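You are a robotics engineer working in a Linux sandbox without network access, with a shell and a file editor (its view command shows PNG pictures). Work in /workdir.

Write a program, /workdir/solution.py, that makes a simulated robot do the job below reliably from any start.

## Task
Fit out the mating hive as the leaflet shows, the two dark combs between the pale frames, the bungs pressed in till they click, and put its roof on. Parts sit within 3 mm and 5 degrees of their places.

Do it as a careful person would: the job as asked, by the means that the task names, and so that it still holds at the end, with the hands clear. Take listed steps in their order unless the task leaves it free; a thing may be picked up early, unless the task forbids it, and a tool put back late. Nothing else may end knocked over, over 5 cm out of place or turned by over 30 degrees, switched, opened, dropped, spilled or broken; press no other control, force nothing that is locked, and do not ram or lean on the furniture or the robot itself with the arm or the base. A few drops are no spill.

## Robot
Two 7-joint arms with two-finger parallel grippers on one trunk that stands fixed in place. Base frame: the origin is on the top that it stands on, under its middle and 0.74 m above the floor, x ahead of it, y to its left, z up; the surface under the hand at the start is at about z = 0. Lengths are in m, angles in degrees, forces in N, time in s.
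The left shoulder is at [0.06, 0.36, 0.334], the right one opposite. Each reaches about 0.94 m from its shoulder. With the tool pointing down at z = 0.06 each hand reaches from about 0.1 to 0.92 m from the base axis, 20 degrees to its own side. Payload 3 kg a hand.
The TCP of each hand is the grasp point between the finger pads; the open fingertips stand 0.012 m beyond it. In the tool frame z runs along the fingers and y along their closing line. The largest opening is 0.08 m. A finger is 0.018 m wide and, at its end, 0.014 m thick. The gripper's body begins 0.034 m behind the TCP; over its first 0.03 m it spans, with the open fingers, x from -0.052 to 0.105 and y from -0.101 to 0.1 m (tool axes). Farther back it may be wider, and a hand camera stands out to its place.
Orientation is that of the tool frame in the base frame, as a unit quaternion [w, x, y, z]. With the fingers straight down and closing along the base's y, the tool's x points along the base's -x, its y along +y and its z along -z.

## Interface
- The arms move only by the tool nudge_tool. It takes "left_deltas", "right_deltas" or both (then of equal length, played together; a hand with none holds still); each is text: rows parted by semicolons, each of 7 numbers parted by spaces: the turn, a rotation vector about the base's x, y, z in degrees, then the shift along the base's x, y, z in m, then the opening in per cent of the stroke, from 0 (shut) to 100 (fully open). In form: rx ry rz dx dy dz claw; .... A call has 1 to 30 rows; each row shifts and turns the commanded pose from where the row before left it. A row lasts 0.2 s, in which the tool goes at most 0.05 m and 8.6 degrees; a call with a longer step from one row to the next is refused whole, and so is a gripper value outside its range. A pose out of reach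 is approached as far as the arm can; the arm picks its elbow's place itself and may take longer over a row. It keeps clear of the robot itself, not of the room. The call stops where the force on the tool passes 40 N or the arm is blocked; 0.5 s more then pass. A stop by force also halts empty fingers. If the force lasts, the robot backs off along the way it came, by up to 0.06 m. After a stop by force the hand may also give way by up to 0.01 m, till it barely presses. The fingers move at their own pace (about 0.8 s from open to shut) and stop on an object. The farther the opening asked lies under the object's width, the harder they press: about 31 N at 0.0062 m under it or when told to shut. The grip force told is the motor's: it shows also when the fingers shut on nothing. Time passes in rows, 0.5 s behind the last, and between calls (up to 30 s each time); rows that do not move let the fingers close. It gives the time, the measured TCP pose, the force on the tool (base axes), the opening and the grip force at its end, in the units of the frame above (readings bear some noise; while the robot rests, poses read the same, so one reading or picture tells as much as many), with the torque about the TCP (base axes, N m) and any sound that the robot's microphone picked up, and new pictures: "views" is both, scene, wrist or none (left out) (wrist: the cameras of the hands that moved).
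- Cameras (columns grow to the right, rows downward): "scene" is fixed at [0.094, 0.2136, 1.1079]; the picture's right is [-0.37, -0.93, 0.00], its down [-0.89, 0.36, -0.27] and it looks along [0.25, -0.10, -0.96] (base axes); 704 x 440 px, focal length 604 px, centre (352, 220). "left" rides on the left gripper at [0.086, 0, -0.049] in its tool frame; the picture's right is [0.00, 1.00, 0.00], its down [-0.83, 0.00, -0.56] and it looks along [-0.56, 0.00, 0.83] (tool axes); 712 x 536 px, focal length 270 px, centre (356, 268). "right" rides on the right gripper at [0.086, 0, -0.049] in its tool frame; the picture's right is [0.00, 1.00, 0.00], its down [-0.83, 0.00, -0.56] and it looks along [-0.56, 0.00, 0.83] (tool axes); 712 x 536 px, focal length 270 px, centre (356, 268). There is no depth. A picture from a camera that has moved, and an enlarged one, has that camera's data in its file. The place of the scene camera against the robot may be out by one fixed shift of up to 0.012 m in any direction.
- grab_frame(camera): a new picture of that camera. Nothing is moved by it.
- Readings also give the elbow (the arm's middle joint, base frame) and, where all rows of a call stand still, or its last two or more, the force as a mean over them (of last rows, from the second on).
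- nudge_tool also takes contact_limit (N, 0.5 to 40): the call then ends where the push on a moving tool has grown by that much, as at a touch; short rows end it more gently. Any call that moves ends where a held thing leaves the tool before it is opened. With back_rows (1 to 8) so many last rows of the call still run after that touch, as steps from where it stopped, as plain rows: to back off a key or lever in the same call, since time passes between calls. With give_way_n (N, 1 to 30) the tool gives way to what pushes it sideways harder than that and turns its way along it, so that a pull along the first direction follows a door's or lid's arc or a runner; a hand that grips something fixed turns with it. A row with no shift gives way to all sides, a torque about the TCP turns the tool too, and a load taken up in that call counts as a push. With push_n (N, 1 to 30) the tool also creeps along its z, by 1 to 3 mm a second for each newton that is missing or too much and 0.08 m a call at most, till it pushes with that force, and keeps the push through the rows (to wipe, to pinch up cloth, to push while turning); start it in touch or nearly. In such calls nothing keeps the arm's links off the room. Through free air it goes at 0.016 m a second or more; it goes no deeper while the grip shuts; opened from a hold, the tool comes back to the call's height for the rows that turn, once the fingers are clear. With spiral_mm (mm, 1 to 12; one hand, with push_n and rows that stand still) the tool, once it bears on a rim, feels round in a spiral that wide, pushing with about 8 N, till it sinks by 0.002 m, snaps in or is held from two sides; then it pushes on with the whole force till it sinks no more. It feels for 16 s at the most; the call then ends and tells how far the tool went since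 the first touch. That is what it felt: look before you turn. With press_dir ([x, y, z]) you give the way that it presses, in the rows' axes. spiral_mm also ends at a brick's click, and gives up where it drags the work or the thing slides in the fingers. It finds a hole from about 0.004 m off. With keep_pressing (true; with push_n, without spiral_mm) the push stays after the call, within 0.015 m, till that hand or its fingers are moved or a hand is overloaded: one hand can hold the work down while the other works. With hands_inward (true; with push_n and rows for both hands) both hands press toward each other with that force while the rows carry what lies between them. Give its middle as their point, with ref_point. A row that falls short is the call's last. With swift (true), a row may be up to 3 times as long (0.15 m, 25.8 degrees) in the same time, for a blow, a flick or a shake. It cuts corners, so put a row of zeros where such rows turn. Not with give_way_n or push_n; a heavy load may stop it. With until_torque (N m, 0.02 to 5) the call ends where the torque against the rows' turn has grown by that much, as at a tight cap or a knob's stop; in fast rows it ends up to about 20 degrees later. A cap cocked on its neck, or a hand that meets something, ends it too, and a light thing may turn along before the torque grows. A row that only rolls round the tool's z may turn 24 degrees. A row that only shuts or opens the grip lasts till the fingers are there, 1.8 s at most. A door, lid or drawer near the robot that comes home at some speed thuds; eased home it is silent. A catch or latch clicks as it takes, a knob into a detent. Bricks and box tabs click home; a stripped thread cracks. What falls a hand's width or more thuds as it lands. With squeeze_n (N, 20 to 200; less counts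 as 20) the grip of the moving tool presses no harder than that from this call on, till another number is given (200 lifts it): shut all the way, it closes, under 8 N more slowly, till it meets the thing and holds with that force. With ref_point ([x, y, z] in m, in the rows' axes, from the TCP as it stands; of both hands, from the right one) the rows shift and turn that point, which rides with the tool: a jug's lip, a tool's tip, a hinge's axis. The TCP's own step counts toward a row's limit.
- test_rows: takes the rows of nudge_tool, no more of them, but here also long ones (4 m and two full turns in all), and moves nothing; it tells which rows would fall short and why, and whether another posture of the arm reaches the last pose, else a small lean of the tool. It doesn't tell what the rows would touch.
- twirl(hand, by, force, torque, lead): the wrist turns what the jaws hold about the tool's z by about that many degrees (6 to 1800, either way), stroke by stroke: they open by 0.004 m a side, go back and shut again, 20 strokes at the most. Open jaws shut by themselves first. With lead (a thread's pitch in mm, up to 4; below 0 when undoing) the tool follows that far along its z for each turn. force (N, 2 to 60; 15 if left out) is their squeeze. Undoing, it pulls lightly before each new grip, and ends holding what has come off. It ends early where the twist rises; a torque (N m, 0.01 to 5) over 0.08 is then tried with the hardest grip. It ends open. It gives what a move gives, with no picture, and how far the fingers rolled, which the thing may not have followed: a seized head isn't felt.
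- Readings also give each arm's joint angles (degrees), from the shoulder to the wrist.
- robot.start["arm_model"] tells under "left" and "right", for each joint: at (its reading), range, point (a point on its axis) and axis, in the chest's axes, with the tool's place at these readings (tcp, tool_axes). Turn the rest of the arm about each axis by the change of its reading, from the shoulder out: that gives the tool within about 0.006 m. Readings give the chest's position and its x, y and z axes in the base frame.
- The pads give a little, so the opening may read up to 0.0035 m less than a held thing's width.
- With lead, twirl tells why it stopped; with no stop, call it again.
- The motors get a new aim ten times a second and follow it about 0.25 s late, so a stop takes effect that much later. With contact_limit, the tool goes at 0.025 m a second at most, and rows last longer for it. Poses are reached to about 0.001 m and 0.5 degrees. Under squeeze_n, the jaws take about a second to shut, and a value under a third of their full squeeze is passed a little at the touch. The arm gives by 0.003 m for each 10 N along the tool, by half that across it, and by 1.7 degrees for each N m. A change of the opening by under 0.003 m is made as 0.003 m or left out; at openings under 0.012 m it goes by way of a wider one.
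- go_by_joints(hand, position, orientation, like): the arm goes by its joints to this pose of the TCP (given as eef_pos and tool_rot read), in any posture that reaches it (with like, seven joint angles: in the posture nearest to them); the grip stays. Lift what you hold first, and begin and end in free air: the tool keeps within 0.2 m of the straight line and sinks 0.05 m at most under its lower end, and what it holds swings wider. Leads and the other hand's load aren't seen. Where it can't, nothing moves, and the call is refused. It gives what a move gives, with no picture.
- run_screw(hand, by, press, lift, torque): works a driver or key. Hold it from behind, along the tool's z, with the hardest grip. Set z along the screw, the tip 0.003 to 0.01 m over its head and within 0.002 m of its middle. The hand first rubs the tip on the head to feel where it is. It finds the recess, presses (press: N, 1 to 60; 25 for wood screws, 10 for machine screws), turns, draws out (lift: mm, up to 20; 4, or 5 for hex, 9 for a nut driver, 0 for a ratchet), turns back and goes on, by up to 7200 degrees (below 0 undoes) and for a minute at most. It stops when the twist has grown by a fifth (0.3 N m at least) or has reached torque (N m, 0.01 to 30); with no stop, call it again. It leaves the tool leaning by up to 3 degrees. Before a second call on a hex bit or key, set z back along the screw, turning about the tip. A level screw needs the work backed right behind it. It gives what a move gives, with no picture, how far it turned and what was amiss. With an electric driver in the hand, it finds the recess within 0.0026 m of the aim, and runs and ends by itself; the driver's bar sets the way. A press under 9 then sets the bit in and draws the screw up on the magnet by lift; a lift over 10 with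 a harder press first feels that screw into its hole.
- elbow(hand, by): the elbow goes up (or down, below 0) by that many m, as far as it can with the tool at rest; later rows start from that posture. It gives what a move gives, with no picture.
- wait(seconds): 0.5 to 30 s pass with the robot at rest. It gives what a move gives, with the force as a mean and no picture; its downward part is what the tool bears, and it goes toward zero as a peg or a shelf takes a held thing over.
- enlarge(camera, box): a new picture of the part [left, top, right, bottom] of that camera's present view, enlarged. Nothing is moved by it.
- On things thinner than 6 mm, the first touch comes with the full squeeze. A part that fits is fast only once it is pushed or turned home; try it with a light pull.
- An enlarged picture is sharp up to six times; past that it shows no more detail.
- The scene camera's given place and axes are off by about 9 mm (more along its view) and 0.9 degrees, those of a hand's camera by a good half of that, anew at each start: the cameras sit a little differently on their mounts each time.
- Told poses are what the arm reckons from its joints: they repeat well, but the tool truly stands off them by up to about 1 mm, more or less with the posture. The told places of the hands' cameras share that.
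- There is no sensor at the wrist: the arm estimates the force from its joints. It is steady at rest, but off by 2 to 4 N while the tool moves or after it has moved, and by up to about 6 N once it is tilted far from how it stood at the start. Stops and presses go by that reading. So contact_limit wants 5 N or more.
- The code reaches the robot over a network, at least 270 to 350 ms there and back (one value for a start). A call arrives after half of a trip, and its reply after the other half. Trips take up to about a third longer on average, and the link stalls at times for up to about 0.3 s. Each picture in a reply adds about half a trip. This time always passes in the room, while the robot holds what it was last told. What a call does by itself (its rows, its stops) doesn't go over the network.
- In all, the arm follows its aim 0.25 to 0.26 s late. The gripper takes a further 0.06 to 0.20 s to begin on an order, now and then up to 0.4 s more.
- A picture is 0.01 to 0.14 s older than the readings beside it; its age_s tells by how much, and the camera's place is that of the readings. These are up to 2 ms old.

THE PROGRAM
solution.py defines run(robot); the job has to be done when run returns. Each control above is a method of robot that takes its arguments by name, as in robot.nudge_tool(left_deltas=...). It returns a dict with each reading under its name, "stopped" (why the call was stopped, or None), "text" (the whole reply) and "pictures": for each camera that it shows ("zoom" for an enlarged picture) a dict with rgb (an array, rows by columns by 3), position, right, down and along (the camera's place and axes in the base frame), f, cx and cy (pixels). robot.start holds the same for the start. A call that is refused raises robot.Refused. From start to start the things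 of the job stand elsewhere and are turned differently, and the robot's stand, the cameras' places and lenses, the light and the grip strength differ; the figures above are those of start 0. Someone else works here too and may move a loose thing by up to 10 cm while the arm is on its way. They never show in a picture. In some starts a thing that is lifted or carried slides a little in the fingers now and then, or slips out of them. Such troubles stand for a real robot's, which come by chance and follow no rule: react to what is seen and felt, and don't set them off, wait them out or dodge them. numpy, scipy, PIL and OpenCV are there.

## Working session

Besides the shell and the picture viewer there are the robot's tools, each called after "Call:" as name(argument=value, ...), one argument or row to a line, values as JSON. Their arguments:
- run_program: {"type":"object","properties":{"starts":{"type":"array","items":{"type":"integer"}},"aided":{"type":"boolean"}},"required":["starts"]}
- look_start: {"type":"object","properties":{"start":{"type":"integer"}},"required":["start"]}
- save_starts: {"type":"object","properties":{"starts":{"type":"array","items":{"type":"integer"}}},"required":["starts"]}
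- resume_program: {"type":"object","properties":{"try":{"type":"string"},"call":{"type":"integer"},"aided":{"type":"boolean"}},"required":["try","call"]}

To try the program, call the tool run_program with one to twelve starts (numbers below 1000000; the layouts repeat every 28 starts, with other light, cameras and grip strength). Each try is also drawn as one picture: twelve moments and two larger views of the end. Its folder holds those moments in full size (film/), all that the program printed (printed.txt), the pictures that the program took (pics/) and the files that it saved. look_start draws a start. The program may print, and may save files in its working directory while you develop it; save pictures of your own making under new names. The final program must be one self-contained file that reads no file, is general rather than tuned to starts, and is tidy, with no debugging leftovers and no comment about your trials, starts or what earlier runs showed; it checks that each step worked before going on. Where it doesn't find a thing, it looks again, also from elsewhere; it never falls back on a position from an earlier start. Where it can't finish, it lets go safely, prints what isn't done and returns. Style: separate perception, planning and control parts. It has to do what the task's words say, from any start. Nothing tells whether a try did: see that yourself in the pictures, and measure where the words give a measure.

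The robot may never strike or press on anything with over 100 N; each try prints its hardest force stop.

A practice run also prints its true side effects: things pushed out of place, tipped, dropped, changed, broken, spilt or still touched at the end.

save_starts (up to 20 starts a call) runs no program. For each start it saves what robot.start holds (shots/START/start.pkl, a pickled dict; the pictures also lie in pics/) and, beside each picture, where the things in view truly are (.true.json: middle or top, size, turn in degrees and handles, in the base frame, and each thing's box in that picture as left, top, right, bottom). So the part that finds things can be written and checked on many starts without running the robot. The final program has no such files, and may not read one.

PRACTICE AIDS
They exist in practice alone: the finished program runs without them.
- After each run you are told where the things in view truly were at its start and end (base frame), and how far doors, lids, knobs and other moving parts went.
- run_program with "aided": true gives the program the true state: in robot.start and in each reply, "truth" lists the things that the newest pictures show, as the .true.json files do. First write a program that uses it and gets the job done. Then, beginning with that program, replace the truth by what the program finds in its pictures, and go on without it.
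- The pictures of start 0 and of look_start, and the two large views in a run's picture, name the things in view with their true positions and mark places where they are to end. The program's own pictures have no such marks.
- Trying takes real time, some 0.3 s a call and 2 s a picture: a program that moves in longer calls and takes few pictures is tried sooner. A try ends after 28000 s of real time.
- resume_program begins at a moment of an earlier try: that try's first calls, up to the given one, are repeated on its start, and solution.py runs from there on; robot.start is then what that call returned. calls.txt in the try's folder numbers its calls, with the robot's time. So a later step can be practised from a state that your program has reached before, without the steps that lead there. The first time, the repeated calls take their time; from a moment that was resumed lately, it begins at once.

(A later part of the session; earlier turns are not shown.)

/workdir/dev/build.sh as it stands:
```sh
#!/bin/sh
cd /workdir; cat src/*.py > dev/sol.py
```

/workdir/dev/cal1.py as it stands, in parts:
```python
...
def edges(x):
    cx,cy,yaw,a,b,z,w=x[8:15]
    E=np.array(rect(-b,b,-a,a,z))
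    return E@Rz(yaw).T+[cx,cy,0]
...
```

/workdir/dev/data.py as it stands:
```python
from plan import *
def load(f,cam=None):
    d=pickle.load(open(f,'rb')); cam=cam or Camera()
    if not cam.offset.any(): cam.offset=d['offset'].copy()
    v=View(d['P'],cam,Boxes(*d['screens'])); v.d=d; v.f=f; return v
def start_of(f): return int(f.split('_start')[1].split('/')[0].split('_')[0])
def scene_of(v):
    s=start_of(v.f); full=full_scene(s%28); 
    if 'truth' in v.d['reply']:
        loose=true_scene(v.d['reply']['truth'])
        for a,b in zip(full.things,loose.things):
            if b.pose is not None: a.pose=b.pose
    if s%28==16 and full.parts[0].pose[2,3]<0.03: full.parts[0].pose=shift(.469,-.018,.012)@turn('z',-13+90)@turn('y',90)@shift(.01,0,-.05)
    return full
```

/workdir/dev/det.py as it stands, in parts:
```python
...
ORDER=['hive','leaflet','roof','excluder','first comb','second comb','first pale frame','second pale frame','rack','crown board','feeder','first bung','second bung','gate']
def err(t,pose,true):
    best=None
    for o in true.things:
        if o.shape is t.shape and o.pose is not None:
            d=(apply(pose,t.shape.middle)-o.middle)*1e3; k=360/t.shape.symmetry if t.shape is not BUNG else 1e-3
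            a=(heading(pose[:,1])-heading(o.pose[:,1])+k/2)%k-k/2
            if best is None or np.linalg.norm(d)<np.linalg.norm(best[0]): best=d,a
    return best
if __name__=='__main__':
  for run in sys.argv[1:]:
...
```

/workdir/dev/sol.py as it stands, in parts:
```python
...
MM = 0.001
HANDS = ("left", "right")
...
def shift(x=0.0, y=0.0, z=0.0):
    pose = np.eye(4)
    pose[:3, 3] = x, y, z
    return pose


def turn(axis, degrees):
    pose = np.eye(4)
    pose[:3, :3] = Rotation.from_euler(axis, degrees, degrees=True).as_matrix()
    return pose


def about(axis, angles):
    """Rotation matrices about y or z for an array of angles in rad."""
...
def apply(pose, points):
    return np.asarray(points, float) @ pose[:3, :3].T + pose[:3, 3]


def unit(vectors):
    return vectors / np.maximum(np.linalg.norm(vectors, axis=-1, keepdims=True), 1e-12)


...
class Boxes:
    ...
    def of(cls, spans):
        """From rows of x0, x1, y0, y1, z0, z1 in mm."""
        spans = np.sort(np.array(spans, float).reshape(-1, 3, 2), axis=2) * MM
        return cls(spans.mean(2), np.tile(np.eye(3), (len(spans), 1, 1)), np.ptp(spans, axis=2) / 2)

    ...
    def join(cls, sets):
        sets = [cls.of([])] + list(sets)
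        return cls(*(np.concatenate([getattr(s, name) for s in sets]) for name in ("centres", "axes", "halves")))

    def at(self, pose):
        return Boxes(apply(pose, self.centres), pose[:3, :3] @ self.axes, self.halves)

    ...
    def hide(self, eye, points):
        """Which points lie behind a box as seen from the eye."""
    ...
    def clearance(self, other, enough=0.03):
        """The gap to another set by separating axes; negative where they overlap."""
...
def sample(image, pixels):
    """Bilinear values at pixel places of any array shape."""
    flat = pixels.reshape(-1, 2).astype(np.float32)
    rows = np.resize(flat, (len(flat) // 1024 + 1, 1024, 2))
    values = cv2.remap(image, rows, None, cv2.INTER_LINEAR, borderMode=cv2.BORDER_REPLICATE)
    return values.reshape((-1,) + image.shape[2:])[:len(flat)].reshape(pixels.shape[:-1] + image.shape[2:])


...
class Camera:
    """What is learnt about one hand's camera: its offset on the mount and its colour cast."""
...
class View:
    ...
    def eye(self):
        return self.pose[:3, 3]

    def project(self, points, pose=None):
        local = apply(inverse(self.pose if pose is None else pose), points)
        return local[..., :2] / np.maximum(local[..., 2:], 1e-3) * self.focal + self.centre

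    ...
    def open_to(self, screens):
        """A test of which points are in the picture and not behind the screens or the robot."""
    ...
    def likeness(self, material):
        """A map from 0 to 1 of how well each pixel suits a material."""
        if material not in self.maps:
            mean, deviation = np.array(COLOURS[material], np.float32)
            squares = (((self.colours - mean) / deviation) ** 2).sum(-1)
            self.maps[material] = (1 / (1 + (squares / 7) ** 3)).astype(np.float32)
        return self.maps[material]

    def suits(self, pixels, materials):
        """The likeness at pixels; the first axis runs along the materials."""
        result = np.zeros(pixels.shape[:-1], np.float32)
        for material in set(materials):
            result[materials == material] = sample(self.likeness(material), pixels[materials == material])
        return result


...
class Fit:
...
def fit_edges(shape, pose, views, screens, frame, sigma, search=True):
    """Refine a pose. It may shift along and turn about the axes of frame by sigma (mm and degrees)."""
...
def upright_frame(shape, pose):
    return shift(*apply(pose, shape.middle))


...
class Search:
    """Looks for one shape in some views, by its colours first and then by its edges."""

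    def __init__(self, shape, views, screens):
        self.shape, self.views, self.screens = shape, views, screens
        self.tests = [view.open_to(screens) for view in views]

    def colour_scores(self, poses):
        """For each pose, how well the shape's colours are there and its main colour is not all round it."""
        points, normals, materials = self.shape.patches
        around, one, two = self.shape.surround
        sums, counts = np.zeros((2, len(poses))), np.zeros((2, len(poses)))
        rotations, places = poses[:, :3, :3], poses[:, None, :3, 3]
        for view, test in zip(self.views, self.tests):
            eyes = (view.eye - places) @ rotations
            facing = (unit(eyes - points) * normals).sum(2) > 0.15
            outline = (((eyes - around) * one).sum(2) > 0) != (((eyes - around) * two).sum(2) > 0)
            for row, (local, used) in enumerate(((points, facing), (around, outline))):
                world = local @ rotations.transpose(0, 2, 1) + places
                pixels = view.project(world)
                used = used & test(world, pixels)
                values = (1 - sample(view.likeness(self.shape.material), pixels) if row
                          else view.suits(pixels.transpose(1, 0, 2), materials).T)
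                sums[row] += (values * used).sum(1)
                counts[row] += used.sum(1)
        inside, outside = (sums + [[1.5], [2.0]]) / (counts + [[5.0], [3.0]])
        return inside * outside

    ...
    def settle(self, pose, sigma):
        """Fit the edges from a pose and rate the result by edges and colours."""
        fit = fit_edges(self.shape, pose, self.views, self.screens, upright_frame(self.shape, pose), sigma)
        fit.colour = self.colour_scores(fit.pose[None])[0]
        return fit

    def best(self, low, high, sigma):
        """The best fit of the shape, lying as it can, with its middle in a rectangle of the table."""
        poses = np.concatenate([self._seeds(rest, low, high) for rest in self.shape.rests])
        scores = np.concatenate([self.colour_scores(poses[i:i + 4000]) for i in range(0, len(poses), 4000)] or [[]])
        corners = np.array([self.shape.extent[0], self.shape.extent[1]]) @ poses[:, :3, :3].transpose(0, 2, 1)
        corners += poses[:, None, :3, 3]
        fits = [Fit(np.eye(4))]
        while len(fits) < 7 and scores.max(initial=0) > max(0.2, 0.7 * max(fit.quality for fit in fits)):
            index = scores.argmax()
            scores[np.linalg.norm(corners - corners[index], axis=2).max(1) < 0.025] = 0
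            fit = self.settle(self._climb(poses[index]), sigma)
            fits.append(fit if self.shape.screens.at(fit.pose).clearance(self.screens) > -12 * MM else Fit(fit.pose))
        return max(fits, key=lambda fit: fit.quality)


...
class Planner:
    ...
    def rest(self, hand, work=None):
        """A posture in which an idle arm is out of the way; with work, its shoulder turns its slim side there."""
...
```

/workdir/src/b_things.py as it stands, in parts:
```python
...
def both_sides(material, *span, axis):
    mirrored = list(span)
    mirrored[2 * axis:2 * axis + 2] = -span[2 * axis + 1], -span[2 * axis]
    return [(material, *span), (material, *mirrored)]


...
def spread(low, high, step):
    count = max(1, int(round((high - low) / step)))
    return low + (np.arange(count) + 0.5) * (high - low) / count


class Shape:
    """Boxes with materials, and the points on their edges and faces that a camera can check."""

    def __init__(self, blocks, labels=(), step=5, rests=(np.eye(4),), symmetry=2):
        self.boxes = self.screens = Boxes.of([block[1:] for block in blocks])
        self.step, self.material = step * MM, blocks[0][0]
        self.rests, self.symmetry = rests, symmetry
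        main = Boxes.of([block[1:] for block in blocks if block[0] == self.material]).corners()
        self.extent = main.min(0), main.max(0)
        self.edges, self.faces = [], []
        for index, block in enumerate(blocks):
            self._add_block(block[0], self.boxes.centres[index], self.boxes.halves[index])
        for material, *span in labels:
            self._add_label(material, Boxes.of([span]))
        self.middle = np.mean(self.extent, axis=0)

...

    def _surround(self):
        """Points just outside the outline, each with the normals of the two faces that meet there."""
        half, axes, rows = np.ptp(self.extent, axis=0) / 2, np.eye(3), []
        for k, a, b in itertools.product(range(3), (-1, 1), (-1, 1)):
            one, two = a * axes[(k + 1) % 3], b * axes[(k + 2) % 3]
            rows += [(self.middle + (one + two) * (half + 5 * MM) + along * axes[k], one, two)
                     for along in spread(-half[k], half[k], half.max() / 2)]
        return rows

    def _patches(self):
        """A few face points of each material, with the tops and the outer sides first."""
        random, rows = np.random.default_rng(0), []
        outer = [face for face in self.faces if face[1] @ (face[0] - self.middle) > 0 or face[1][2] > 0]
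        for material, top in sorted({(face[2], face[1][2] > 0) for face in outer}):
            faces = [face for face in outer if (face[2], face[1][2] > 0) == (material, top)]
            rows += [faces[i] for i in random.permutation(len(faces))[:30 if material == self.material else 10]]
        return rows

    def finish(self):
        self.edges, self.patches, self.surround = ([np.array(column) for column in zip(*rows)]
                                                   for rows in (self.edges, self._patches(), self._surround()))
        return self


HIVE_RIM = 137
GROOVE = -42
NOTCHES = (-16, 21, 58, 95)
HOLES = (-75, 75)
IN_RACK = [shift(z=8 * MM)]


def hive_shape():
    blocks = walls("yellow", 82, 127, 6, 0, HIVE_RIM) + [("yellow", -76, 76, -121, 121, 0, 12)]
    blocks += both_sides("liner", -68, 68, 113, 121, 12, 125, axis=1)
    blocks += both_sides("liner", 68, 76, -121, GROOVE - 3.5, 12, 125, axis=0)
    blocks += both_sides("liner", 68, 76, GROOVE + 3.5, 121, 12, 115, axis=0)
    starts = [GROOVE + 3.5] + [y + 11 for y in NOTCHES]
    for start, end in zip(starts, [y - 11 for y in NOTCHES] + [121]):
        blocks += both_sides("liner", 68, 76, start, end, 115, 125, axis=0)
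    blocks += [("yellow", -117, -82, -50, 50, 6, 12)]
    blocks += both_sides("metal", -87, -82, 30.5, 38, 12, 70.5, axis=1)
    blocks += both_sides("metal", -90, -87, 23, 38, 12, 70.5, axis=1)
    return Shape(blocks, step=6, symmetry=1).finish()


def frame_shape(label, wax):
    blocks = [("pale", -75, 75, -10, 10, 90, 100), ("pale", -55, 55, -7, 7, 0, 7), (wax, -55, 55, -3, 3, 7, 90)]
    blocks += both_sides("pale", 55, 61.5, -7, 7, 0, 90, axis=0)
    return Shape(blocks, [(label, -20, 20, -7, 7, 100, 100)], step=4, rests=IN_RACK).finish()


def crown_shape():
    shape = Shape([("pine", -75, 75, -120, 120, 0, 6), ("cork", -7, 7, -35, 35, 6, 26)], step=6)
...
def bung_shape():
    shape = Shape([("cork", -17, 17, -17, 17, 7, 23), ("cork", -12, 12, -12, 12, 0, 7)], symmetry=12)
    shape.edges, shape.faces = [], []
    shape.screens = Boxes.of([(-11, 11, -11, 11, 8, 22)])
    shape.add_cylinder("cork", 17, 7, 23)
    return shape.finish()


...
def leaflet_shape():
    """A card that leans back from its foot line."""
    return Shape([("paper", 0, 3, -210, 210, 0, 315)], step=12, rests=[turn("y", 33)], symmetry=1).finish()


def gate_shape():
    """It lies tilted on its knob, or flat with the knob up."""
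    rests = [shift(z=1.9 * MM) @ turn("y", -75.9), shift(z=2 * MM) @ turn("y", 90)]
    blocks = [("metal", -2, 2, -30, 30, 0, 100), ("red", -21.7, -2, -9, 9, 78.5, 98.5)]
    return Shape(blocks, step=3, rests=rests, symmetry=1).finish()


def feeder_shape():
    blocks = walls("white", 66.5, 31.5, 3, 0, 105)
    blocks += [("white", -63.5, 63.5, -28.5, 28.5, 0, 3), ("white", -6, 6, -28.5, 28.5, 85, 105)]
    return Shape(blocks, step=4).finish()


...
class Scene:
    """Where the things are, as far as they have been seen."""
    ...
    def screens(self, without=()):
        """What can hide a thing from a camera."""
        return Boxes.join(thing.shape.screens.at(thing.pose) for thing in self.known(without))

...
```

View /workdir/dev/a.jpg

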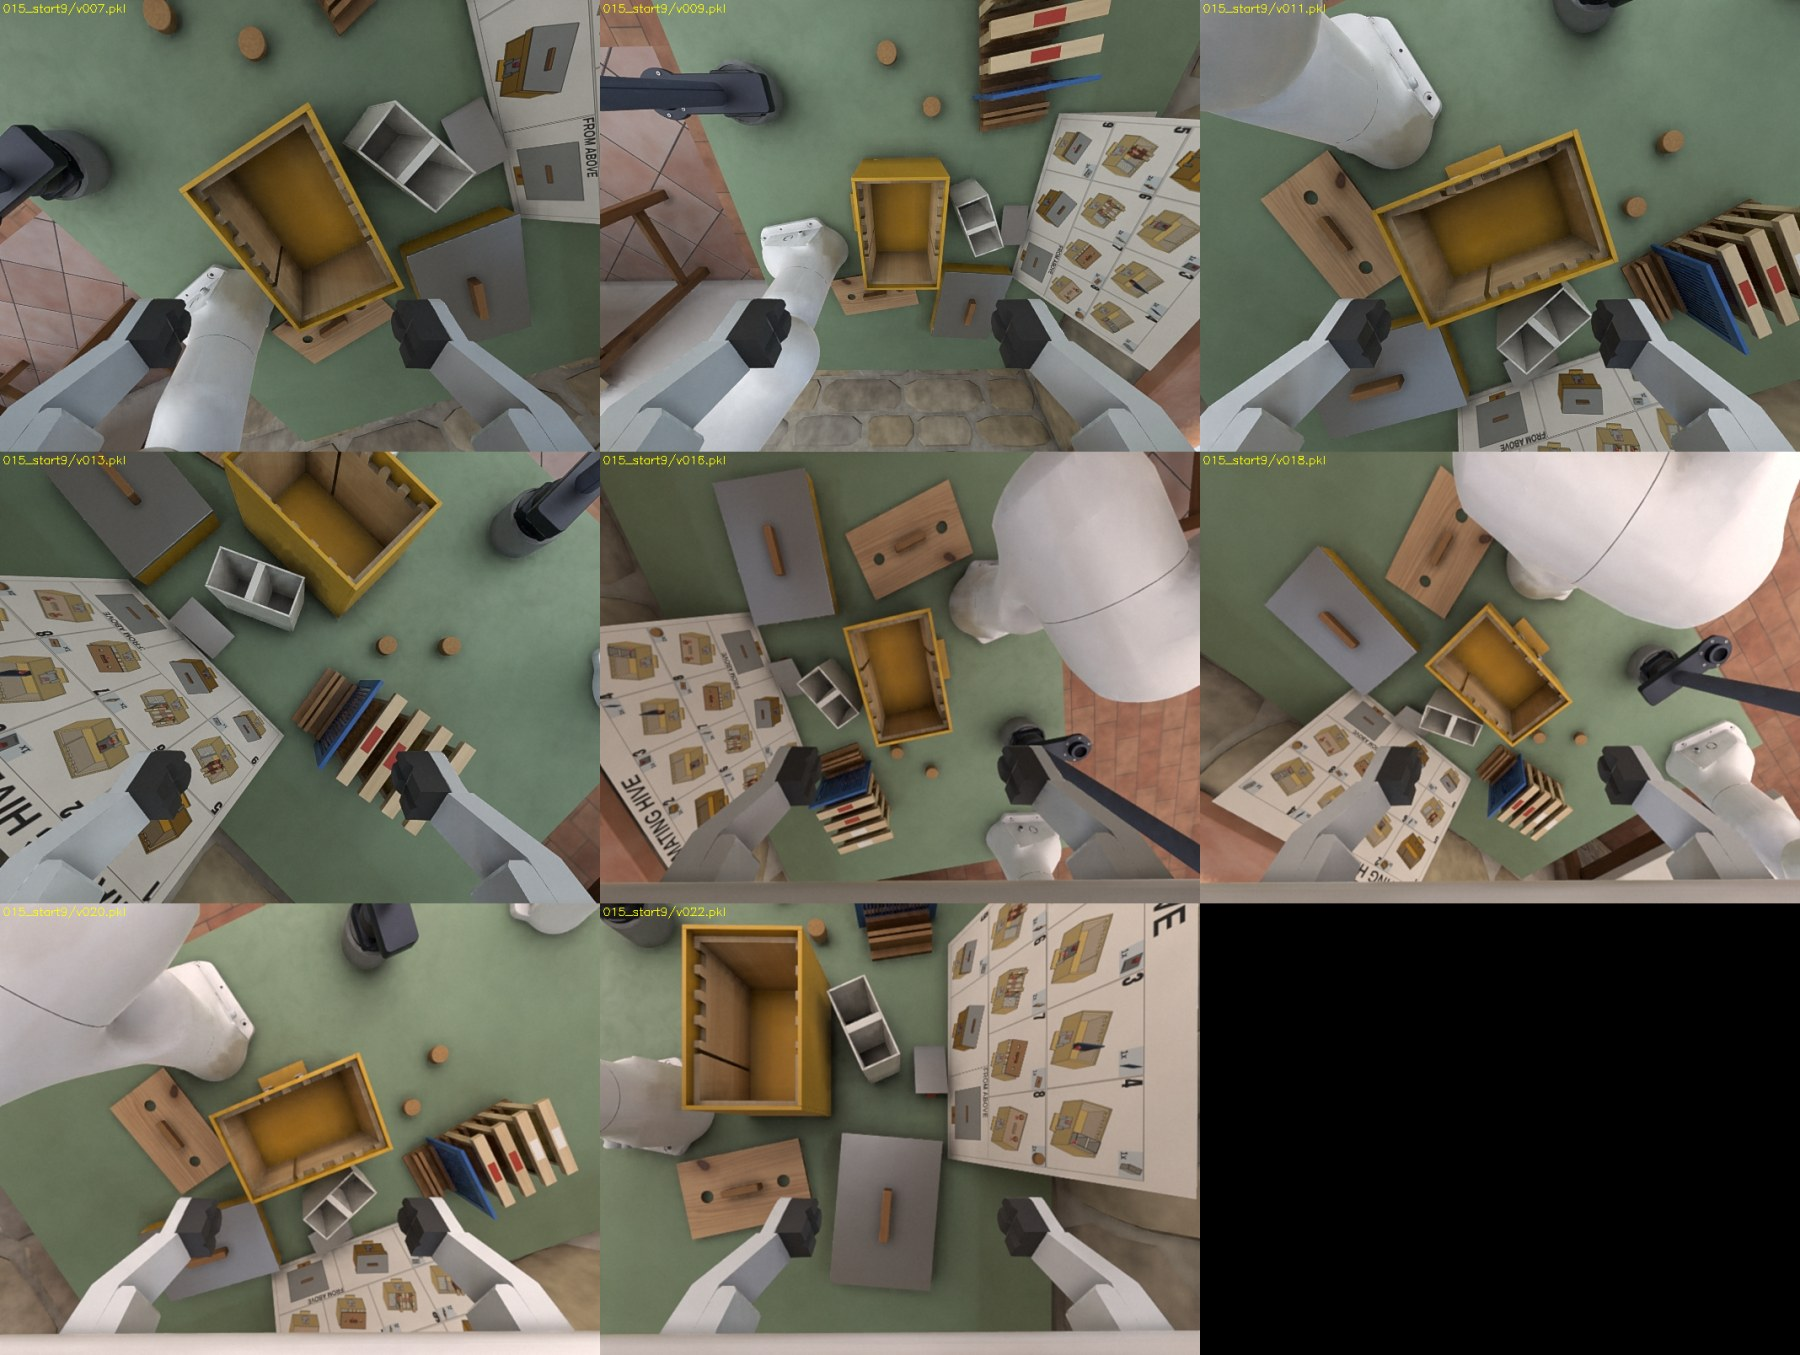

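Call:
run_program(
  starts=[0,16,14,1,23,24,12],
  aided=true,
)

```text
start 0: the program ran to its end; ended at 34 s after 22 calls; force stops 0; side effects: none; picture: runs/016_start0/film.png
truly, at the start (base frame, m): foundation frame middle [0.495, 0.434, 0.058], turned -87.0 degrees; comb frame middle [0.5, 0.354, 0.058], turned -87.0 degrees; comb frame middle [0.502, 0.314, 0.058], turned -87.0 degrees; foundation frame middle [0.497, 0.394, 0.058], turned -87.0 degrees; queen excluder middle [0.504, 0.274, 0.064], turned -87.0 degrees; entrance gate middle [0.601, 0.079, 0.004], turned 1.0 degrees; syrup feeder middle [0.507, 0.04, 0.053], turned 175.0 degrees; crown board middle [0.188, -0.143, 0.013], turned 7.0 degrees; hive roof middle [0.524, -0.201, 0.032], turned -91.0 degrees; cork bung middle [0.352, 0.324, 0.012], turned 99.0 degrees; cork bung middle [0.364, 0.47, 0.012], turned -153.0 degrees; leaflet middle [0.734, 0.1, 0.133], turned -90.0 degrees; mating hive middle [0.308, 0.1, 0.069], turned -90.0 degrees; frame rack middle [0.501, 0.334, 0.014], turned -87.0 degrees
truly, at the end (base frame, m): foundation frame middle [0.495, 0.434, 0.058], turned -87.0 degrees; comb frame middle [0.5, 0.354, 0.058], turned -87.0 degrees; comb frame middle [0.502, 0.314, 0.058], turned -87.0 degrees; foundation frame middle [0.497, 0.394, 0.058], turned -87.0 degrees; queen excluder middle [0.504, 0.274, 0.064], turned -87.0 degrees; entrance gate middle [0.601, 0.079, 0.004], turned 1.0 degrees; syrup feeder middle [0.507, 0.04, 0.053], turned 175.0 degrees; crown board middle [0.188, -0.143, 0.013], turned 7.0 degrees; hive roof middle [0.524, -0.201, 0.032], turned -91.0 degrees; cork bung middle [0.352, 0.324, 0.012], turned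 99.0 degrees; cork bung middle [0.364, 0.47, 0.012], turned -153.0 degrees; leaflet middle [0.734, 0.1, 0.133], turned -90.0 degrees; mating hive middle [0.308, 0.1, 0.069], turned -90.0 degrees

start 16: the program ran to its end; ended at 36 s after 22 calls; force stops 0; side effects: none; picture: runs/016_start16/film.png
truly, at the start (base frame, m): foundation frame middle [0.547, 0.428, 0.058], turned -110.0 degrees; comb frame middle [0.52, 0.352, 0.058], turned -110.0 degrees; comb frame middle [0.506, 0.315, 0.058], turned -110.0 degrees; foundation frame middle [0.533, 0.39, 0.058], turned -110.0 degrees; queen excluder middle [0.493, 0.277, 0.064], turned -110.0 degrees; entrance gate middle [0.469, -0.018, 0.012], turned -13.0 degrees; syrup feeder middle [0.548, -0.038, 0.053], turned 170.0 degrees; crown board middle [0.269, -0.227, 0.013], turned 0.0 degrees; hive roof middle [0.511, -0.347, 0.032], turned -90.0 degrees; cork bung middle [0.373, 0.231, 0.012], turned -69.0 degrees; cork bung middle [0.264, 0.353, 0.012], turned -93.0 degrees; frame rack middle [0.513, 0.334, 0.014], turned -110.0 degrees; mating hive middle [0.308, 0.0, 0.069], turned -90.0 degrees; leaflet middle [0.734, 0.0, 0.133], turned -90.0 degrees
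truly, at the end (base frame, m): foundation frame middle [0.547, 0.428, 0.058], turned -110.0 degrees; comb frame middle [0.52, 0.352, 0.058], turned -110.0 degrees; comb frame middle [0.506, 0.315, 0.058], turned -110.0 degrees; foundation frame middle [0.533, 0.39, 0.058], turned -110.0 degrees; queen excluder middle [0.493, 0.277, 0.064], turned -110.0 degrees; entrance gate middle [0.469, -0.018, 0.012], turned -13.0 degrees; syrup feeder middle [0.548, -0.038, 0.053], turned 170.0 degrees; crown board middle [0.269, -0.227, 0.013], turned 0.0 degrees; hive roof middle [0.511, -0.347, 0.032], turned -90.0 degrees; cork bung middle [0.373, 0.231, 0.012], turned -69.0 degrees; cork bung middle [0.264, 0.353, 0.012], turned -93.0 degrees; leaflet middle [0.734, 0.0, 0.133], turned -90.0 degrees; mating hive middle [0.308, 0.0, 0.069], turned -90.0 degrees; frame rack middle [0.513, 0.334, 0.014], turned -110.0 degrees

start 14: the program ran to its end; ended at 34 s after 22 calls; force stops 0; side effects: none; picture: runs/016_start14/film.png
truly, at the start (base frame, m): foundation frame middle [0.478, 0.343, 0.058], turned -91.0 degrees; comb frame middle [0.476, 0.263, 0.058], turned -91.0 degrees; comb frame middle [0.475, 0.223, 0.058], turned -91.0 degrees; foundation frame middle [0.477, 0.303, 0.058], turned -91.0 degrees; queen excluder middle [0.475, 0.183, 0.064], turned -91.0 degrees; syrup feeder middle [0.45, 0.041, 0.053], turned 100.0 degrees; crown board middle [0.239, -0.385, 0.013], turned -92.0 degrees; hive roof middle [0.444, -0.343, 0.032], turned -86.0 degrees; cork bung middle [0.345, 0.191, 0.012], turned -116.0 degrees; cork bung middle [0.299, 0.34, 0.012], turned 42.0 degrees; frame rack middle [0.476, 0.243, 0.014], turned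 -91.0 degrees; leaflet middle [0.676, -0.033, 0.133], turned -88.0 degrees; mating hive middle [0.258, -0.05, 0.069], turned -90.0 degrees
truly, at the end (base frame, m): foundation frame middle [0.478, 0.343, 0.058], turned -91.0 degrees; comb frame middle [0.476, 0.263, 0.058], turned -91.0 degrees; comb frame middle [0.475, 0.223, 0.058], turned -91.0 degrees; foundation frame middle [0.477, 0.303, 0.058], turned -91.0 degrees; queen excluder middle [0.475, 0.183, 0.064], turned -91.0 degrees; entrance gate middle [0.158, 0.175, 0.004], turned -45.0 degrees; syrup feeder middle [0.45, 0.041, 0.053], turned 100.0 degrees; crown board middle [0.239, -0.385, 0.013], turned -92.0 degrees; hive roof middle [0.444, -0.343, 0.032], turned -86.0 degrees; cork bung middle [0.345, 0.191, 0.012], turned -116.0 degrees; cork bung middle [0.299, 0.34, 0.012], turned 42.0 degrees; leaflet middle [0.676, -0.033, 0.133], turned -88.0 degrees; mating hive middle [0.258, -0.05, 0.069], turned -90.0 degrees; frame rack middle [0.476, 0.243, 0.014], turned -91.0 degrees

start 1: the program ran to its end; ended at 34 s after 22 calls; force stops 0; side effects: none; picture: runs/016_start1/film.png
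truly, at the start (base frame, m): foundation frame middle [0.479, 0.619, 0.058], turned -74.0 degrees; comb frame middle [0.502, 0.542, 0.058], turned -74.0 degrees; comb frame middle [0.513, 0.504, 0.058], turned -74.0 degrees; foundation frame middle [0.49, 0.58, 0.058], turned -74.0 degrees; queen excluder middle [0.524, 0.465, 0.064], turned -74.0 degrees; entrance gate middle [0.509, 0.287, 0.004], turned 102.0 degrees; syrup feeder middle [0.321, 0.399, 0.053], turned -88.0 degrees; crown board middle [0.203, -0.086, 0.013], turned -69.0 degrees; hive roof middle [0.511, -0.089, 0.032], turned -97.0 degrees; cork bung middle [0.279, 0.493, 0.012], turned -20.0 degrees; cork bung middle [0.268, 0.596, 0.012], turned -8.0 degrees; leaflet middle [0.737, 0.215, 0.133], turned -90.0 degrees; frame rack middle [0.507, 0.523, 0.014], turned -74.0 degrees; mating hive middle [0.307, 0.2, 0.069], turned -90.0 degrees
truly, at the end (base frame, m): foundation frame middle [0.479, 0.619, 0.058], turned -74.0 degrees; comb frame middle [0.502, 0.542, 0.058], turned -74.0 degrees; comb frame middle [0.513, 0.504, 0.058], turned -74.0 degrees; foundation frame middle [0.49, 0.58, 0.058], turned -74.0 degrees; queen excluder middle [0.524, 0.465, 0.064], turned -74.0 degrees; entrance gate middle [0.509, 0.287, 0.004], turned 102.0 degrees; syrup feeder middle [0.321, 0.399, 0.053], turned -88.0 degrees; crown board middle [0.203, -0.086, 0.013], turned -69.0 degrees; hive roof middle [0.511, -0.089, 0.032], turned -97.0 degrees; cork bung middle [0.279, 0.493, 0.012], turned -20.0 degrees; cork bung middle [0.268, 0.596, 0.012], turned -8.0 degrees; leaflet middle [0.737, 0.215, 0.133], turned -90.0 degrees; mating hive middle [0.307, 0.2, 0.069], turned -90.0 degrees; frame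 rack middle [0.507, 0.523, 0.014], turned -74.0 degrees

start 23: the program ran to its end; ended at 34 s after 22 calls; force stops 0; side effects: none; picture: runs/016_start23/film.png
truly, at the start (base frame, m): foundation frame middle [0.523, 0.196, 0.058], turned -92.0 degrees; comb frame middle [0.52, 0.116, 0.058], turned -92.0 degrees; comb frame middle [0.519, 0.076, 0.058], turned -92.0 degrees; foundation frame middle [0.522, 0.156, 0.058], turned -92.0 degrees; queen excluder middle [0.518, 0.036, 0.064], turned -92.0 degrees; entrance gate middle [0.483, -0.177, 0.004], turned 173.0 degrees; syrup feeder middle [0.231, 0.036, 0.053], turned -52.0 degrees; crown board middle [0.233, -0.519, 0.013], turned -171.0 degrees; hive roof middle [0.527, -0.492, 0.032], turned -90.0 degrees; cork bung middle [0.36, 0.072, 0.012], turned 55.0 degrees; cork bung middle [0.336, 0.183, 0.012], turned -105.0 degrees; leaflet middle [0.732, -0.151, 0.133], turned -89.0 degrees; frame rack middle [0.52, 0.096, 0.014], turned -92.0 degrees; mating hive middle [0.308, -0.2, 0.069], turned -90.0 degrees
truly, at the end (base frame, m): foundation frame middle [0.523, 0.196, 0.058], turned -92.0 degrees; comb frame middle [0.52, 0.116, 0.058], turned -92.0 degrees; comb frame middle [0.519, 0.076, 0.058], turned -92.0 degrees; foundation frame middle [0.522, 0.156, 0.058], turned -92.0 degrees; queen excluder middle [0.518, 0.036, 0.064], turned -92.0 degrees; entrance gate middle [0.483, -0.177, 0.004], turned 173.0 degrees; syrup feeder middle [0.231, 0.036, 0.053], turned -52.0 degrees; crown board middle [0.233, -0.519, 0.013], turned -171.0 degrees; hive roof middle [0.527, -0.492, 0.032], turned -90.0 degrees; cork bung middle [0.36, 0.072, 0.012], turned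 55.0 degrees; cork bung middle [0.336, 0.183, 0.012], turned -105.0 degrees; leaflet middle [0.732, -0.151, 0.133], turned -89.0 degrees; mating hive middle [0.308, -0.2, 0.069], turned -90.0 degrees

start 24: the program ran to its end; ended at 36 s after 22 calls; force stops 0; side effects: none; picture: runs/016_start24/film.png
truly, at the start (base frame, m): foundation frame middle [0.495, 0.303, 0.058], turned -90.0 degrees; comb frame middle [0.495, 0.223, 0.058], turned -90.0 degrees; comb frame middle [0.495, 0.183, 0.058], turned -90.0 degrees; foundation frame middle [0.495, 0.263, 0.058], turned -90.0 degrees; queen excluder middle [0.496, 0.143, 0.064], turned -90.0 degrees; entrance gate middle [0.163, 0.114, 0.004], turned 40.0 degrees; syrup feeder middle [0.514, -0.078, 0.053], turned -136.0 degrees; crown board middle [0.312, -0.426, 0.013], turned -92.0 degrees; hive roof middle [0.52, -0.327, 0.032], turned 92.0 degrees; cork bung middle [0.314, 0.225, 0.012], turned -73.0 degrees; cork bung middle [0.28, 0.286, 0.012], turned 163.0 degrees; leaflet middle [0.734, -0.1, 0.133], turned -90.0 degrees; frame rack middle [0.495, 0.203, 0.014], turned -90.0 degrees; mating hive middle [0.308, -0.1, 0.069], turned -90.0 degrees
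truly, at the end (base frame, m): foundation frame middle [0.495, 0.303, 0.058], turned -90.0 degrees; comb frame middle [0.495, 0.223, 0.058], turned -90.0 degrees; comb frame middle [0.495, 0.183, 0.058], turned -90.0 degrees; foundation frame middle [0.495, 0.263, 0.058], turned -90.0 degrees; queen excluder middle [0.496, 0.143, 0.064], turned -90.0 degrees; entrance gate middle [0.163, 0.114, 0.004], turned 40.0 degrees; syrup feeder middle [0.514, -0.078, 0.053], turned -136.0 degrees; crown board middle [0.312, -0.426, 0.013], turned -92.0 degrees; hive roof middle [0.52, -0.327, 0.032], turned 92.0 degrees; cork bung middle [0.314, 0.225, 0.012], turned -73.0 degrees; cork bung middle [0.28, 0.286, 0.012], turned 163.0 degrees; leaflet middle [0.734, -0.1, 0.133], turned -90.0 degrees; mating hive middle [0.308, -0.1, 0.069], turned -90.0 degrees; frame rack middle [0.495, 0.203, 0.014], turned -90.0 degrees

start 12: the program ran to its end; ended at 38 s after 22 calls; force stops 0; side effects: none; picture: runs/016_start12/film.png
truly, at the start (base frame, m): foundation frame middle [0.48, 0.159, 0.058], turned -93.0 degrees; comb frame middle [0.475, 0.079, 0.058], turned -93.0 degrees; comb frame middle [0.473, 0.039, 0.058], turned -93.0 degrees; foundation frame middle [0.478, 0.119, 0.058], turned -93.0 degrees; queen excluder middle [0.471, -0.001, 0.064], turned -93.0 degrees; entrance gate middle [0.533, -0.235, 0.004], turned -163.0 degrees; syrup feeder middle [0.215, -0.038, 0.053], turned -71.0 degrees; crown board middle [0.228, -0.552, 0.013], turned -70.0 degrees; hive roof middle [0.489, -0.539, 0.032], turned -83.0 degrees; cork bung middle [0.355, 0.066, 0.012], turned -94.0 degrees; cork bung middle [0.33, -0.015, 0.012],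 turned -71.0 degrees; mating hive middle [0.308, -0.25, 0.069], turned -90.0 degrees; frame rack middle [0.474, 0.059, 0.014], turned -93.0 degrees; leaflet middle [0.723, -0.292, 0.133], turned -88.0 degrees
truly, at the end (base frame, m): foundation frame middle [0.48, 0.159, 0.058], turned -93.0 degrees; comb frame middle [0.475, 0.079, 0.058], turned -93.0 degrees; comb frame middle [0.473, 0.039, 0.058], turned -93.0 degrees; foundation frame middle [0.478, 0.119, 0.058], turned -93.0 degrees; queen excluder middle [0.471, -0.001, 0.064], turned -93.0 degrees; entrance gate middle [0.533, -0.235, 0.004], turned -163.0 degrees; syrup feeder middle [0.215, -0.038, 0.053], turned -71.0 degrees; crown board middle [0.228, -0.552, 0.013], turned -70.0 degrees; hive roof middle [0.489, -0.539, 0.032], turned -83.0 degrees; cork bung middle [0.355, 0.066, 0.012], turned -94.0 degrees; cork bung middle [0.33, -0.015, 0.012], turned -71.0 degrees; leaflet middle [0.723, -0.292, 0.133], turned -88.0 degrees; mating hive middle [0.308, -0.25, 0.069], turned -90.0 degrees
```

```bash
cd /workdir/dev; grep -h '^\[' ../runs/016_*/log.txt | grep -v '0\.[0-9]\{6\}'; python3 - <<'E'
s=open('det.py').read()
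a=s.index("if __name__")
s=s[:a]+'''def survey_views(run):
    offs=[np.array([float(x) for x in l.split('[')[-1].strip(' ]\\n').split()])/1000 for l in open(run+'/log.txt') if l.startswith('[') and l.count('[')==3]
    cams=dict(zip(HANDS,[Camera(),Camera()]))
    for h,o in zip(HANDS,offs): cams[h].offset=o
    side={int(l.split()[0][1:]):l.split()[-1] for l in open(run+'/log.txt') if 'grab_frame' in l}
    return [load(f,cams[side[int(f[-7:-4])]]) for f in sorted(glob.glob(run+'/v0*.pkl'))[:10]]
if __name__=='__main__':
  for run in sys.argv[1:]:
    vs=survey_views(run); true=scene_of(vs[0]); sc=Scene(); by={t.name:t for t in sc.things}; out=[];t0=time.time()
    for n in ORDER:
        t=by[n]; fit=Search(t.shape,vs,sc.screens()).best((0.08,-0.8),(0.95,0.8),(5,5,1,.3,.3,3))
        d,a=err(t,fit.pose,true); bad=np.linalg.norm(d)>3 or abs(a)>2
        out.append(f"{n.split()[-1][:4]} {fit.support*100:.0f} {fit.colour*100:.0f}"+(f" BAD {d.round()} {a:.0f}" if bad else ''))
        if fit.quality>0.15: t.pose=fit.pose
    print(run[-7:],f'{time.time()-t0:.0f}s','|'.join(out),flush=True)
'''
open('det.py','w').write(s)
E
export OMP_NUM_THREADS=1 OPENBLAS_NUM_THREADS=1; python3 det.py ../runs/015_start9 ../runs/016_start{0,16,14} & python3 det.py ../runs/016_start{1,23,24,12}; wait
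```

```text
[325.1 100.3   0.2] [0.   0.   0.05] [-7.9   5.26  9.25  1.76 -4.03  4.11]
[324.5 100.1  -0.1] [0.   0.   0.08] [-5.71  0.33 -5.14  3.45  5.   -1.7 ]
[324.8 201.4   0.2] [0.   0.   0.03] [ 3.06  2.95 10.1   3.57 -7.01 -3.09]
[325.5 201.1   0.1] [ 0.    0.   -0.01] [-2.07 -3.16  5.19  5.35  1.85 -1.53]
[ 324.8 -250.1    0. ] [0.   0.   0.02] [ 2.12  1.49  1.29  1.09 -3.47 -5.81]
[ 324.6 -249.9   -0.1] [ 0.    0.   -0.11] [  4.    -3.68  -2.66  -9.44   0.63 -11.11]
[275.3 -50.7  -0.2] [0.   0.   0.01] [ 2.43  0.85 -8.21 -1.76  0.49 -6.03]
[275.5 -50.1   0.1] [0.   0.   0.06] [-2.41 -2.89  6.9   2.36 -0.61 -4.79]
[324.3  -0.    0.1] [ 0.   0.  -0.1] [-2.4   3.07  3.86 -3.62  4.03 -1.79]
[325.4   0.8  -0.1] [ 0.    0.   -0.01] [-5.66  5.87  0.28 -2.37 13.47 -0.99]
[ 324.2 -199.7   -0.1] [ 0.    0.   -0.05] [-1.67  4.9  -7.35  6.92 -6.   -8.06]
[ 324.9 -200.6    0. ] [ 0.    0.   -0.06] [-2.65 -3.22  1.44 -3.84  2.05 -0.54]
[ 324.6 -100.7    0.2] [ 0.    0.   -0.03] [ 3.79 -4.7   9.99 13.48 -1.01 10.12]
[ 325.1 -100.7    0.1] [0.   0.   0.02] [-3.27 -1.65  2.5  -0.57  4.85 -6.05]
_start9 93s hive 94 74|leaf 50 64 BAD [  2. -32.   1.] 0|roof 94 80|excl 89 79|comb 35 48 BAD [367.  46.   0.] 15|comb 20 50 BAD [373. 299.   0.] 9|fram 43 56 BAD [ 333. -820.   -0.] 85|fram 55 51 BAD [ 331. -857.    0.] 81|rack 66 59|boar 96 90|feed 0 0 BAD [-437.  241.    0.] 66|bung 96 88|bung 91 89|gate 78 60 BAD [ 67. 198. -11.] 179
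_start1 99s hive 94 70|leaf 82 74 BAD [1. 2. 3.] 0|roof 89 84|excl 85 81|comb 61 52 BAD [375. 144.  -0.] 47|comb 52 52 BAD [388. 128.  -0.] 18|fram 28 51 BAD [ 353. -791.   -1.] 73|fram 28 51 BAD [ 353. -791.   -1.] 73|rack 73 63|boar 95 88|feed 0 0 BAD [-321. -399.    0.] -2|bung 95 76|bung 55 52 BAD [221. -92.   0.] -0|gate 99 78
_start0 74s hive 93 74|leaf 79 58 BAD [1. 1. 3.] 0|roof 93 80|excl 87 79|comb 85 69|comb 56 68 BAD [ 178. -908.   -0.] -7|fram 59 58 BAD [ 221. -990.    0.] -11|fram 40 53 BAD [364. 123.  -0.] 71|rack 75 70|boar 96 90|feed 95 70|bung 97 90|bung 95 83|gate 61 59 BAD [ 20.  19. -12.] -89
start23 74s hive 93 74|leaf 82 75 BAD [ 1. -2.  3.] -1|roof 96 79|excl 84 82|comb 87 76|comb 84 64|fram 52 57 BAD [334. 239.   0.] -82|fram 99 57 BAD [411. 246.   0.] 47|rack 80 72|boar 94 89|feed 95 84|bung 94 90|bung 95 87|gate 56 59 BAD [-241.  227.   -0.] 128
start16 94s hive 93 70|leaf 76 59|roof 90 88|excl 85 83|comb 93 71|comb 87 66|fram 69 66|fram 48 40 BAD [ 312. -648.   -0.] -71|rack 65 75 BAD [2. 3. 0.] 0|boar 97 91|feed 90 76|bung 92 88|bung 96 83|gate 87 59
start24 89s hive 94 73|leaf 75 65 BAD [ 1. -1.  3.] -0|roof 92 73|excl 83 81|comb 60 46 BAD [198. 414.   0.] 65|comb 41 61 BAD [406. -67.  -0.] 7|fram 49 51 BAD [361. 293.   0.] 86|fram 46 52 BAD [ 352. -816.   -0.] -90|rack 68 55|boar 96 95|feed 95 64|bung 94 86|bung 97 82|gate 40 63 BAD [ 349. -195.    0.] 1
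start12 86s hive 93 75|leaf 80 74 BAD [ 1. -3.  2.] 0|roof 93 80|excl 86 79|comb 84 73|comb 59 61 BAD [415. 275.   0.] 34|fram 47 63 BAD [377. 218.   0.] 84|fram 30 52 BAD [372.  43.  -0.] 81|rack 77 64|boar 96 91|feed 47 74 BAD [699. 334.  -0.] -7|bung 97 90|bung 96 90|gate 93 64
start14 88s hive 94 72|leaf 80 66 BAD [ 2. -1.  3.] -0|roof 96 88|excl 85 81|comb 72 54|comb 81 60|fram 82 67|fram 82 81|rack 81 74|boar 95 94|feed 92 73|bung 94 87|bung 96 81|gate 89 61
```

```bash
cd /workdir; python3 - <<'E'
p='src/b_things.py'; s=open(p).read()
a=s.index('    def _surround(self):'); b=s.index('HIVE_RIM = 137')
s=s[:a]+'''    def _surround(self):
        """Points just outside the outline, each with the normals of the two faces that meet there."""
        half, axes, rows = np.ptp(self.extent, axis=0) / 2, np.eye(3), []
        for k, a, b in itertools.product(range(3), (-1, 1), (-1, 1)):
            one, two = a * axes[(k + 1) % 3], b * axes[(k + 2) % 3]
            rows += [(self.middle + (one + two) * (half + 4 * MM) + along * axes[k], one, two)
                     for along in spread(-half[k], half[k], half.max() / 2)]
        return columns(rows)

    def _resting(self, pose, sides):
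        points, normals, materials = columns(self.faces)
        up = pose[2, :3]
        top = (normals @ up > 0.5) & ~self.screens.hide(self.middle + 100 * up, points + MM * normals)
        outer = (np.abs(normals @ up) < 0.5) & (((points - self.middle) * normals).sum(1) > 0)
        groups = [top & (materials == material) for material in sorted(set(materials[top]))]
        groups += [outer & (materials == self.material)] * sides
        random = np.random.default_rng(0)
        chosen = np.concatenate([random.choice(np.nonzero(group)[0], 24 if self.material in materials[group] else 10)
                                 for group in groups])
        mark = np.argmin(np.linalg.norm(np.cross(points - self.middle, up), axis=1) + ~top)
        return Resting(pose, points[chosen], normals[chosen], materials[chosen], points[mark], materials[mark])

    def finish(self, rests=(np.eye(4),), sides=False):
        """Rests are the ways in which it can lie; with sides, its walls show better than its top."""
        self.edges, self.surround = columns(self.edges), self._surround()
        self.rests = [self._resting(pose, sides) for pose in rests]
        return self

    def resting(self, pose):
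        return max(self.rests, key=lambda rest: rest.pose[2, :3] @ pose[2, :3])


'''+s[b:]
s=s.replace('''class Shape:
''','''def columns(rows):
    return [np.array(column) for column in zip(*rows)]


@dataclass
class Resting:
    """One way in which a shape lies on the table, with coloured points that then show and one at its middle."""
    pose: np.ndarray
    points: np.ndarray
    normals: np.ndarray
    materials: np.ndarray
    mark: np.ndarray
    mark_material: str


class Shape:
''')
s=s.replace("step=5, rests=(np.eye(4),), symmetry=2):","step=5, symmetry=2):")
s=s.replace('''        self.step, self.material = step * MM, blocks[0][0]
        self.rests, self.symmetry = rests, symmetry
''','''        self.step, self.material, self.symmetry = step * MM, blocks[0][0], symmetry
''')
s=s.replace("Shape(blocks, step=6, symmetry=1).finish()","Shape(blocks, step=6, symmetry=1).finish(sides=True)")
s=s.replace("step=4, rests=IN_RACK).finish()\n\n\ndef crown","step=4).finish(IN_RACK)\n\n\ndef crown")
s=s.replace("step=4, rests=IN_RACK).finish()","step=4).finish(IN_RACK, sides=True)")
s=s.replace('step=12, rests=[turn("y", 33)], symmetry=1).finish()','step=12, symmetry=1).finish([turn("y", 33)])')
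s=s.replace("step=3, rests=rests, symmetry=1).finish()","step=3, symmetry=1).finish(rests)")
s=s.replace("    return Shape(blocks, step=4).finish()\n","    return Shape(blocks, step=4).finish(sides=True)\n")
s=s.replace('("pale", -55, 55, -7, 7, 0, 7)','("liner", -55, 55, -7, 7, 0, 7)').replace('both_sides("pale", 55, 61.5','both_sides("liner", 55, 61.5')
s=s.replace("Boxes.of([(-11, 11, -11, 11, 8, 22)])","Boxes.of([(-12, 12, -12, 12, 8, 22.5)])")
open(p,'w').write(s)
E
cat > src/d_detect.py <<'E'
class Search:
    """Looks for one shape in some views, by its colours first and then by its edges."""

    def __init__(self, shape, views, screens):
        self.shape, self.views, self.screens = shape, views, screens
        self.tests = [view.open_to(screens) for view in views]

    def colour_scores(self, poses):
        """For each pose, how well the shape's colours are there and its main colour is not all round it."""
        rest, (around, one, two) = self.shape.resting(poses[0]), self.shape.surround
        kinds = np.r_[rest.materials, [""] * len(around)]
        materials = np.where(kinds == "", self.shape.material, kinds)
        rotations, places = poses[:, :3, :3], poses[:, None, :3, 3]
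        world = np.vstack([rest.points, around]) @ rotations.transpose(0, 2, 1) + places
        sums, counts = np.zeros((2,) + world.shape[:2])
        for view, test in zip(self.views, self.tests):
            eyes, pixels = (view.eye - places) @ rotations, view.project(world)
            facing = (unit(eyes - rest.points) * rest.normals).sum(2) > 0.15
            outline = (((eyes - around) * one).sum(2) > 0) != (((eyes - around) * two).sum(2) > 0)
            used = np.hstack([facing, outline]) & test(world, pixels)
            sums += used * np.abs(view.suits(pixels.transpose(1, 0, 2), materials).T - (kinds == ""))
            counts += used
        means = {kind: (sums[:, kinds == kind].sum(1) + 1.5) / (counts[:, kinds == kind].sum(1) + 4.0)
                 for kind in set(kinds)}
        return means.pop("") * np.mean(list(means.values()), axis=0)

    def _seeds(self, rest, low, high, step):
        """Poses on a grid, wherever there is room and the views show the colour of the shape's middle."""
        mark = apply(rest.pose, rest.mark)
        spots = np.dstack(np.meshgrid(*(np.arange(a, b, step) for a, b in zip(low, high)), mark[2]))
        votes, voters = np.zeros((2,) + spots.shape[:2])
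        for view, test in zip(self.views, self.tests):
            pixels = view.project(spots)
            seen = test(spots, pixels)
            votes += seen * cv2.dilate(sample(view.likeness(rest.mark_material), pixels) * seen, np.ones((3, 3)))
            voters += seen
        spots = spots[votes > 0.5 * np.maximum(voters, 1)]
        spots = spots[~self.screens.hide(np.array([0, 0, 100.0]), spots * [1, 1, 0] + [0, 0, 0.03])]
        turns = [turn("z", yaw) @ shift(*-mark) @ rest.pose for yaw in range(0, 360 // self.shape.symmetry, 15)]
        poses = np.tile(turns, (len(spots), 1, 1))
        poses[:, :3, 3] += np.repeat(spots, len(turns), axis=0)
        return poses

    def _climb(self, pose, step):
        """The pose near a seed whose colours suit best, and its score."""
        random, middle = np.random.default_rng(0), apply(pose, self.shape.middle)
        for width in (1.0, 0.6, 0.3):
            twists = width * random.standard_normal((50, 3)) * (step, step, np.radians(7))
            twists[0] = 0
            moves = np.tile(np.eye(4), (len(twists), 1, 1))
            moves[:, :3, :3], moves[:, :2, 3] = about("z", twists[:, 2]), twists[:, :2]
            poses = shift(*middle) @ moves @ shift(*-middle) @ pose
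            scores = self.colour_scores(poses)
            pose = poses[scores.argmax()]
        return pose, scores.max()

    def _peaks(self, poses, scores, count):
        """The best of some poses that lie well apart."""
        ends = np.array(self.shape.extent) @ poses[:, :3, :3].transpose(0, 2, 1) + poses[:, None, :3, 3]
        radius = max(0.02, 0.15 * np.linalg.norm(np.ptp(self.shape.extent, axis=0)))
        scores, least, peaks = np.array(scores), max(0.2, 0.6 * max(scores)), []
        while len(peaks) < count and scores.max() > least:
            peaks.append(scores.argmax())
            scores[np.linalg.norm(ends - ends[peaks[-1]], axis=2).max(1) < radius] = 0
        return peaks

    def settle(self, pose, sigma):
        """Fit the edges from a pose and rate the result by edges and colours."""
        fit = fit_edges(self.shape, pose, self.views, self.screens, upright_frame(self.shape, pose), sigma)
        fit.colour = self.colour_scores(fit.pose[None])[0]
        return fit

    def best(self, low, high, sigma):
        """The best fit of the shape, lying as it can, with its middle in a rectangle of the table."""
        step = np.clip(np.median(np.ptp(self.shape.extent, axis=0)) / 12, 7 * MM, 20 * MM)
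        leads, best = [], Fit(np.eye(4))
        for seeds in filter(len, (self._seeds(rest, low, high, step) for rest in self.shape.rests)):
            scores = np.concatenate([self.colour_scores(seeds[i:i + 1000]) for i in range(0, len(seeds), 1000)])
            leads += [self._climb(seeds[index], step) for index in self._peaks(seeds, scores, 8)]
        for index in self._peaks(*columns(leads), 6) if leads else ():
            pose, score = leads[index]
            if score > best.quality and self.shape.screens.at(pose).clearance(self.screens) > -15 * MM:
                best = max(best, self.settle(pose, sigma), key=lambda fit: fit.quality)
        return best


E
cd dev; sh build.sh; sed -i 's/best((0.08,-0.8),(0.95,0.8),(5,5,1,.3,.3,3))/best(*(((0.08,sc.hive.pose[1,3]-.66),(sc.hive.pose[0,3]+.47,sc.hive.pose[1,3]+.66)) if n!="hive" else ((.15,-.5),(.6,.5))),(3,3,1,.3,.3,2))/; s/bad=np.linalg.norm(d)>3 /bad=np.linalg.norm(d)>(5 if n=="leaflet" else 3) /' det.py
export OMP_NUM_THREADS=1 OPENBLAS_NUM_THREADS=1; python3 det.py ../runs/015_start9 ../runs/016_start{0,16,14} & python3 det.py ../runs/016_start{1,23,24,12}; wait
```

```text
_start1 20s hive 94 52|leaf 58 64 BAD [ 3. 82.  2.] -0|roof 89 88|excl 85 83|comb 85 76|comb 85 62|fram 72 73|fram 80 64|rack 91 86|boar 95 92|feed 95 61|bung 96 84|bung 93 87|gate 99 88
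_start9 30s hive 94 56|leaf 27 50 BAD [  17. -160.    0.] 13|roof 94 83|excl 90 81|comb 83 79|comb 80 79|fram 78 76|fram 75 75|rack 91 87|boar 96 93|feed 94 69|bung 97 95|bung 91 97|gate 50 55 BAD [-104.   32.    0.] -160
start23 24s hive 93 56|leaf 58 51 BAD [  1. -55.   3.] -1|roof 96 80|excl 84 82|comb 87 77|comb 85 74|fram 77 69|fram 88 71|rack 89 82|boar 94 93|feed 95 86|bung 95 97|bung 95 93|gate 91 70
_start0 24s hive 93 55|leaf 46 46 BAD [ 11. -55.  -0.] 4|roof 93 80|excl 87 83|comb 86 81|comb 84 69|fram 79 74|fram 85 80|rack 91 83|boar 95 93|feed 95 71|bung 96 96|bung 96 93|gate 36 44 BAD [  52. -152.    1.] 167
start24 24s hive 94 55|leaf 53 54 BAD [  2. -61.   1.] 0|roof 92 78|excl 83 82|comb 83 79|comb 82 72|fram 81 63|fram 86 79|rack 88 85|boar 96 94|feed 95 64|bung 95 93|bung 97 88|gate 89 78
start16 24s hive 93 54|leaf 77 54|roof 90 91|excl 85 83|comb 94 81|comb 88 72|fram 82 66|fram 81 82|rack 65 73 BAD [2. 3. 0.] 0|boar 97 91|feed 90 76|bung 96 92|bung 92 94|gate 86 84
start12 24s hive 93 56|leaf 80 63|roof 92 83|excl 86 82|comb 85 80|comb 82 76|fram 82 73|fram 84 75|rack 90 85|boar 96 94|feed 94 60|bung 97 97|bung 95 97|gate 93 87
start14 39s hive 94 53|leaf 23 56 BAD [  56. -137.    0.] 74|roof 96 90|excl 85 82|comb 82 76|comb 81 69|fram 82 75|fram 81 74|rack 62 73 BAD [ 1.  4. -0.] -0|boar 95 93|feed 92 76|bung 94 93|bung 96 90|gate 89 89
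```

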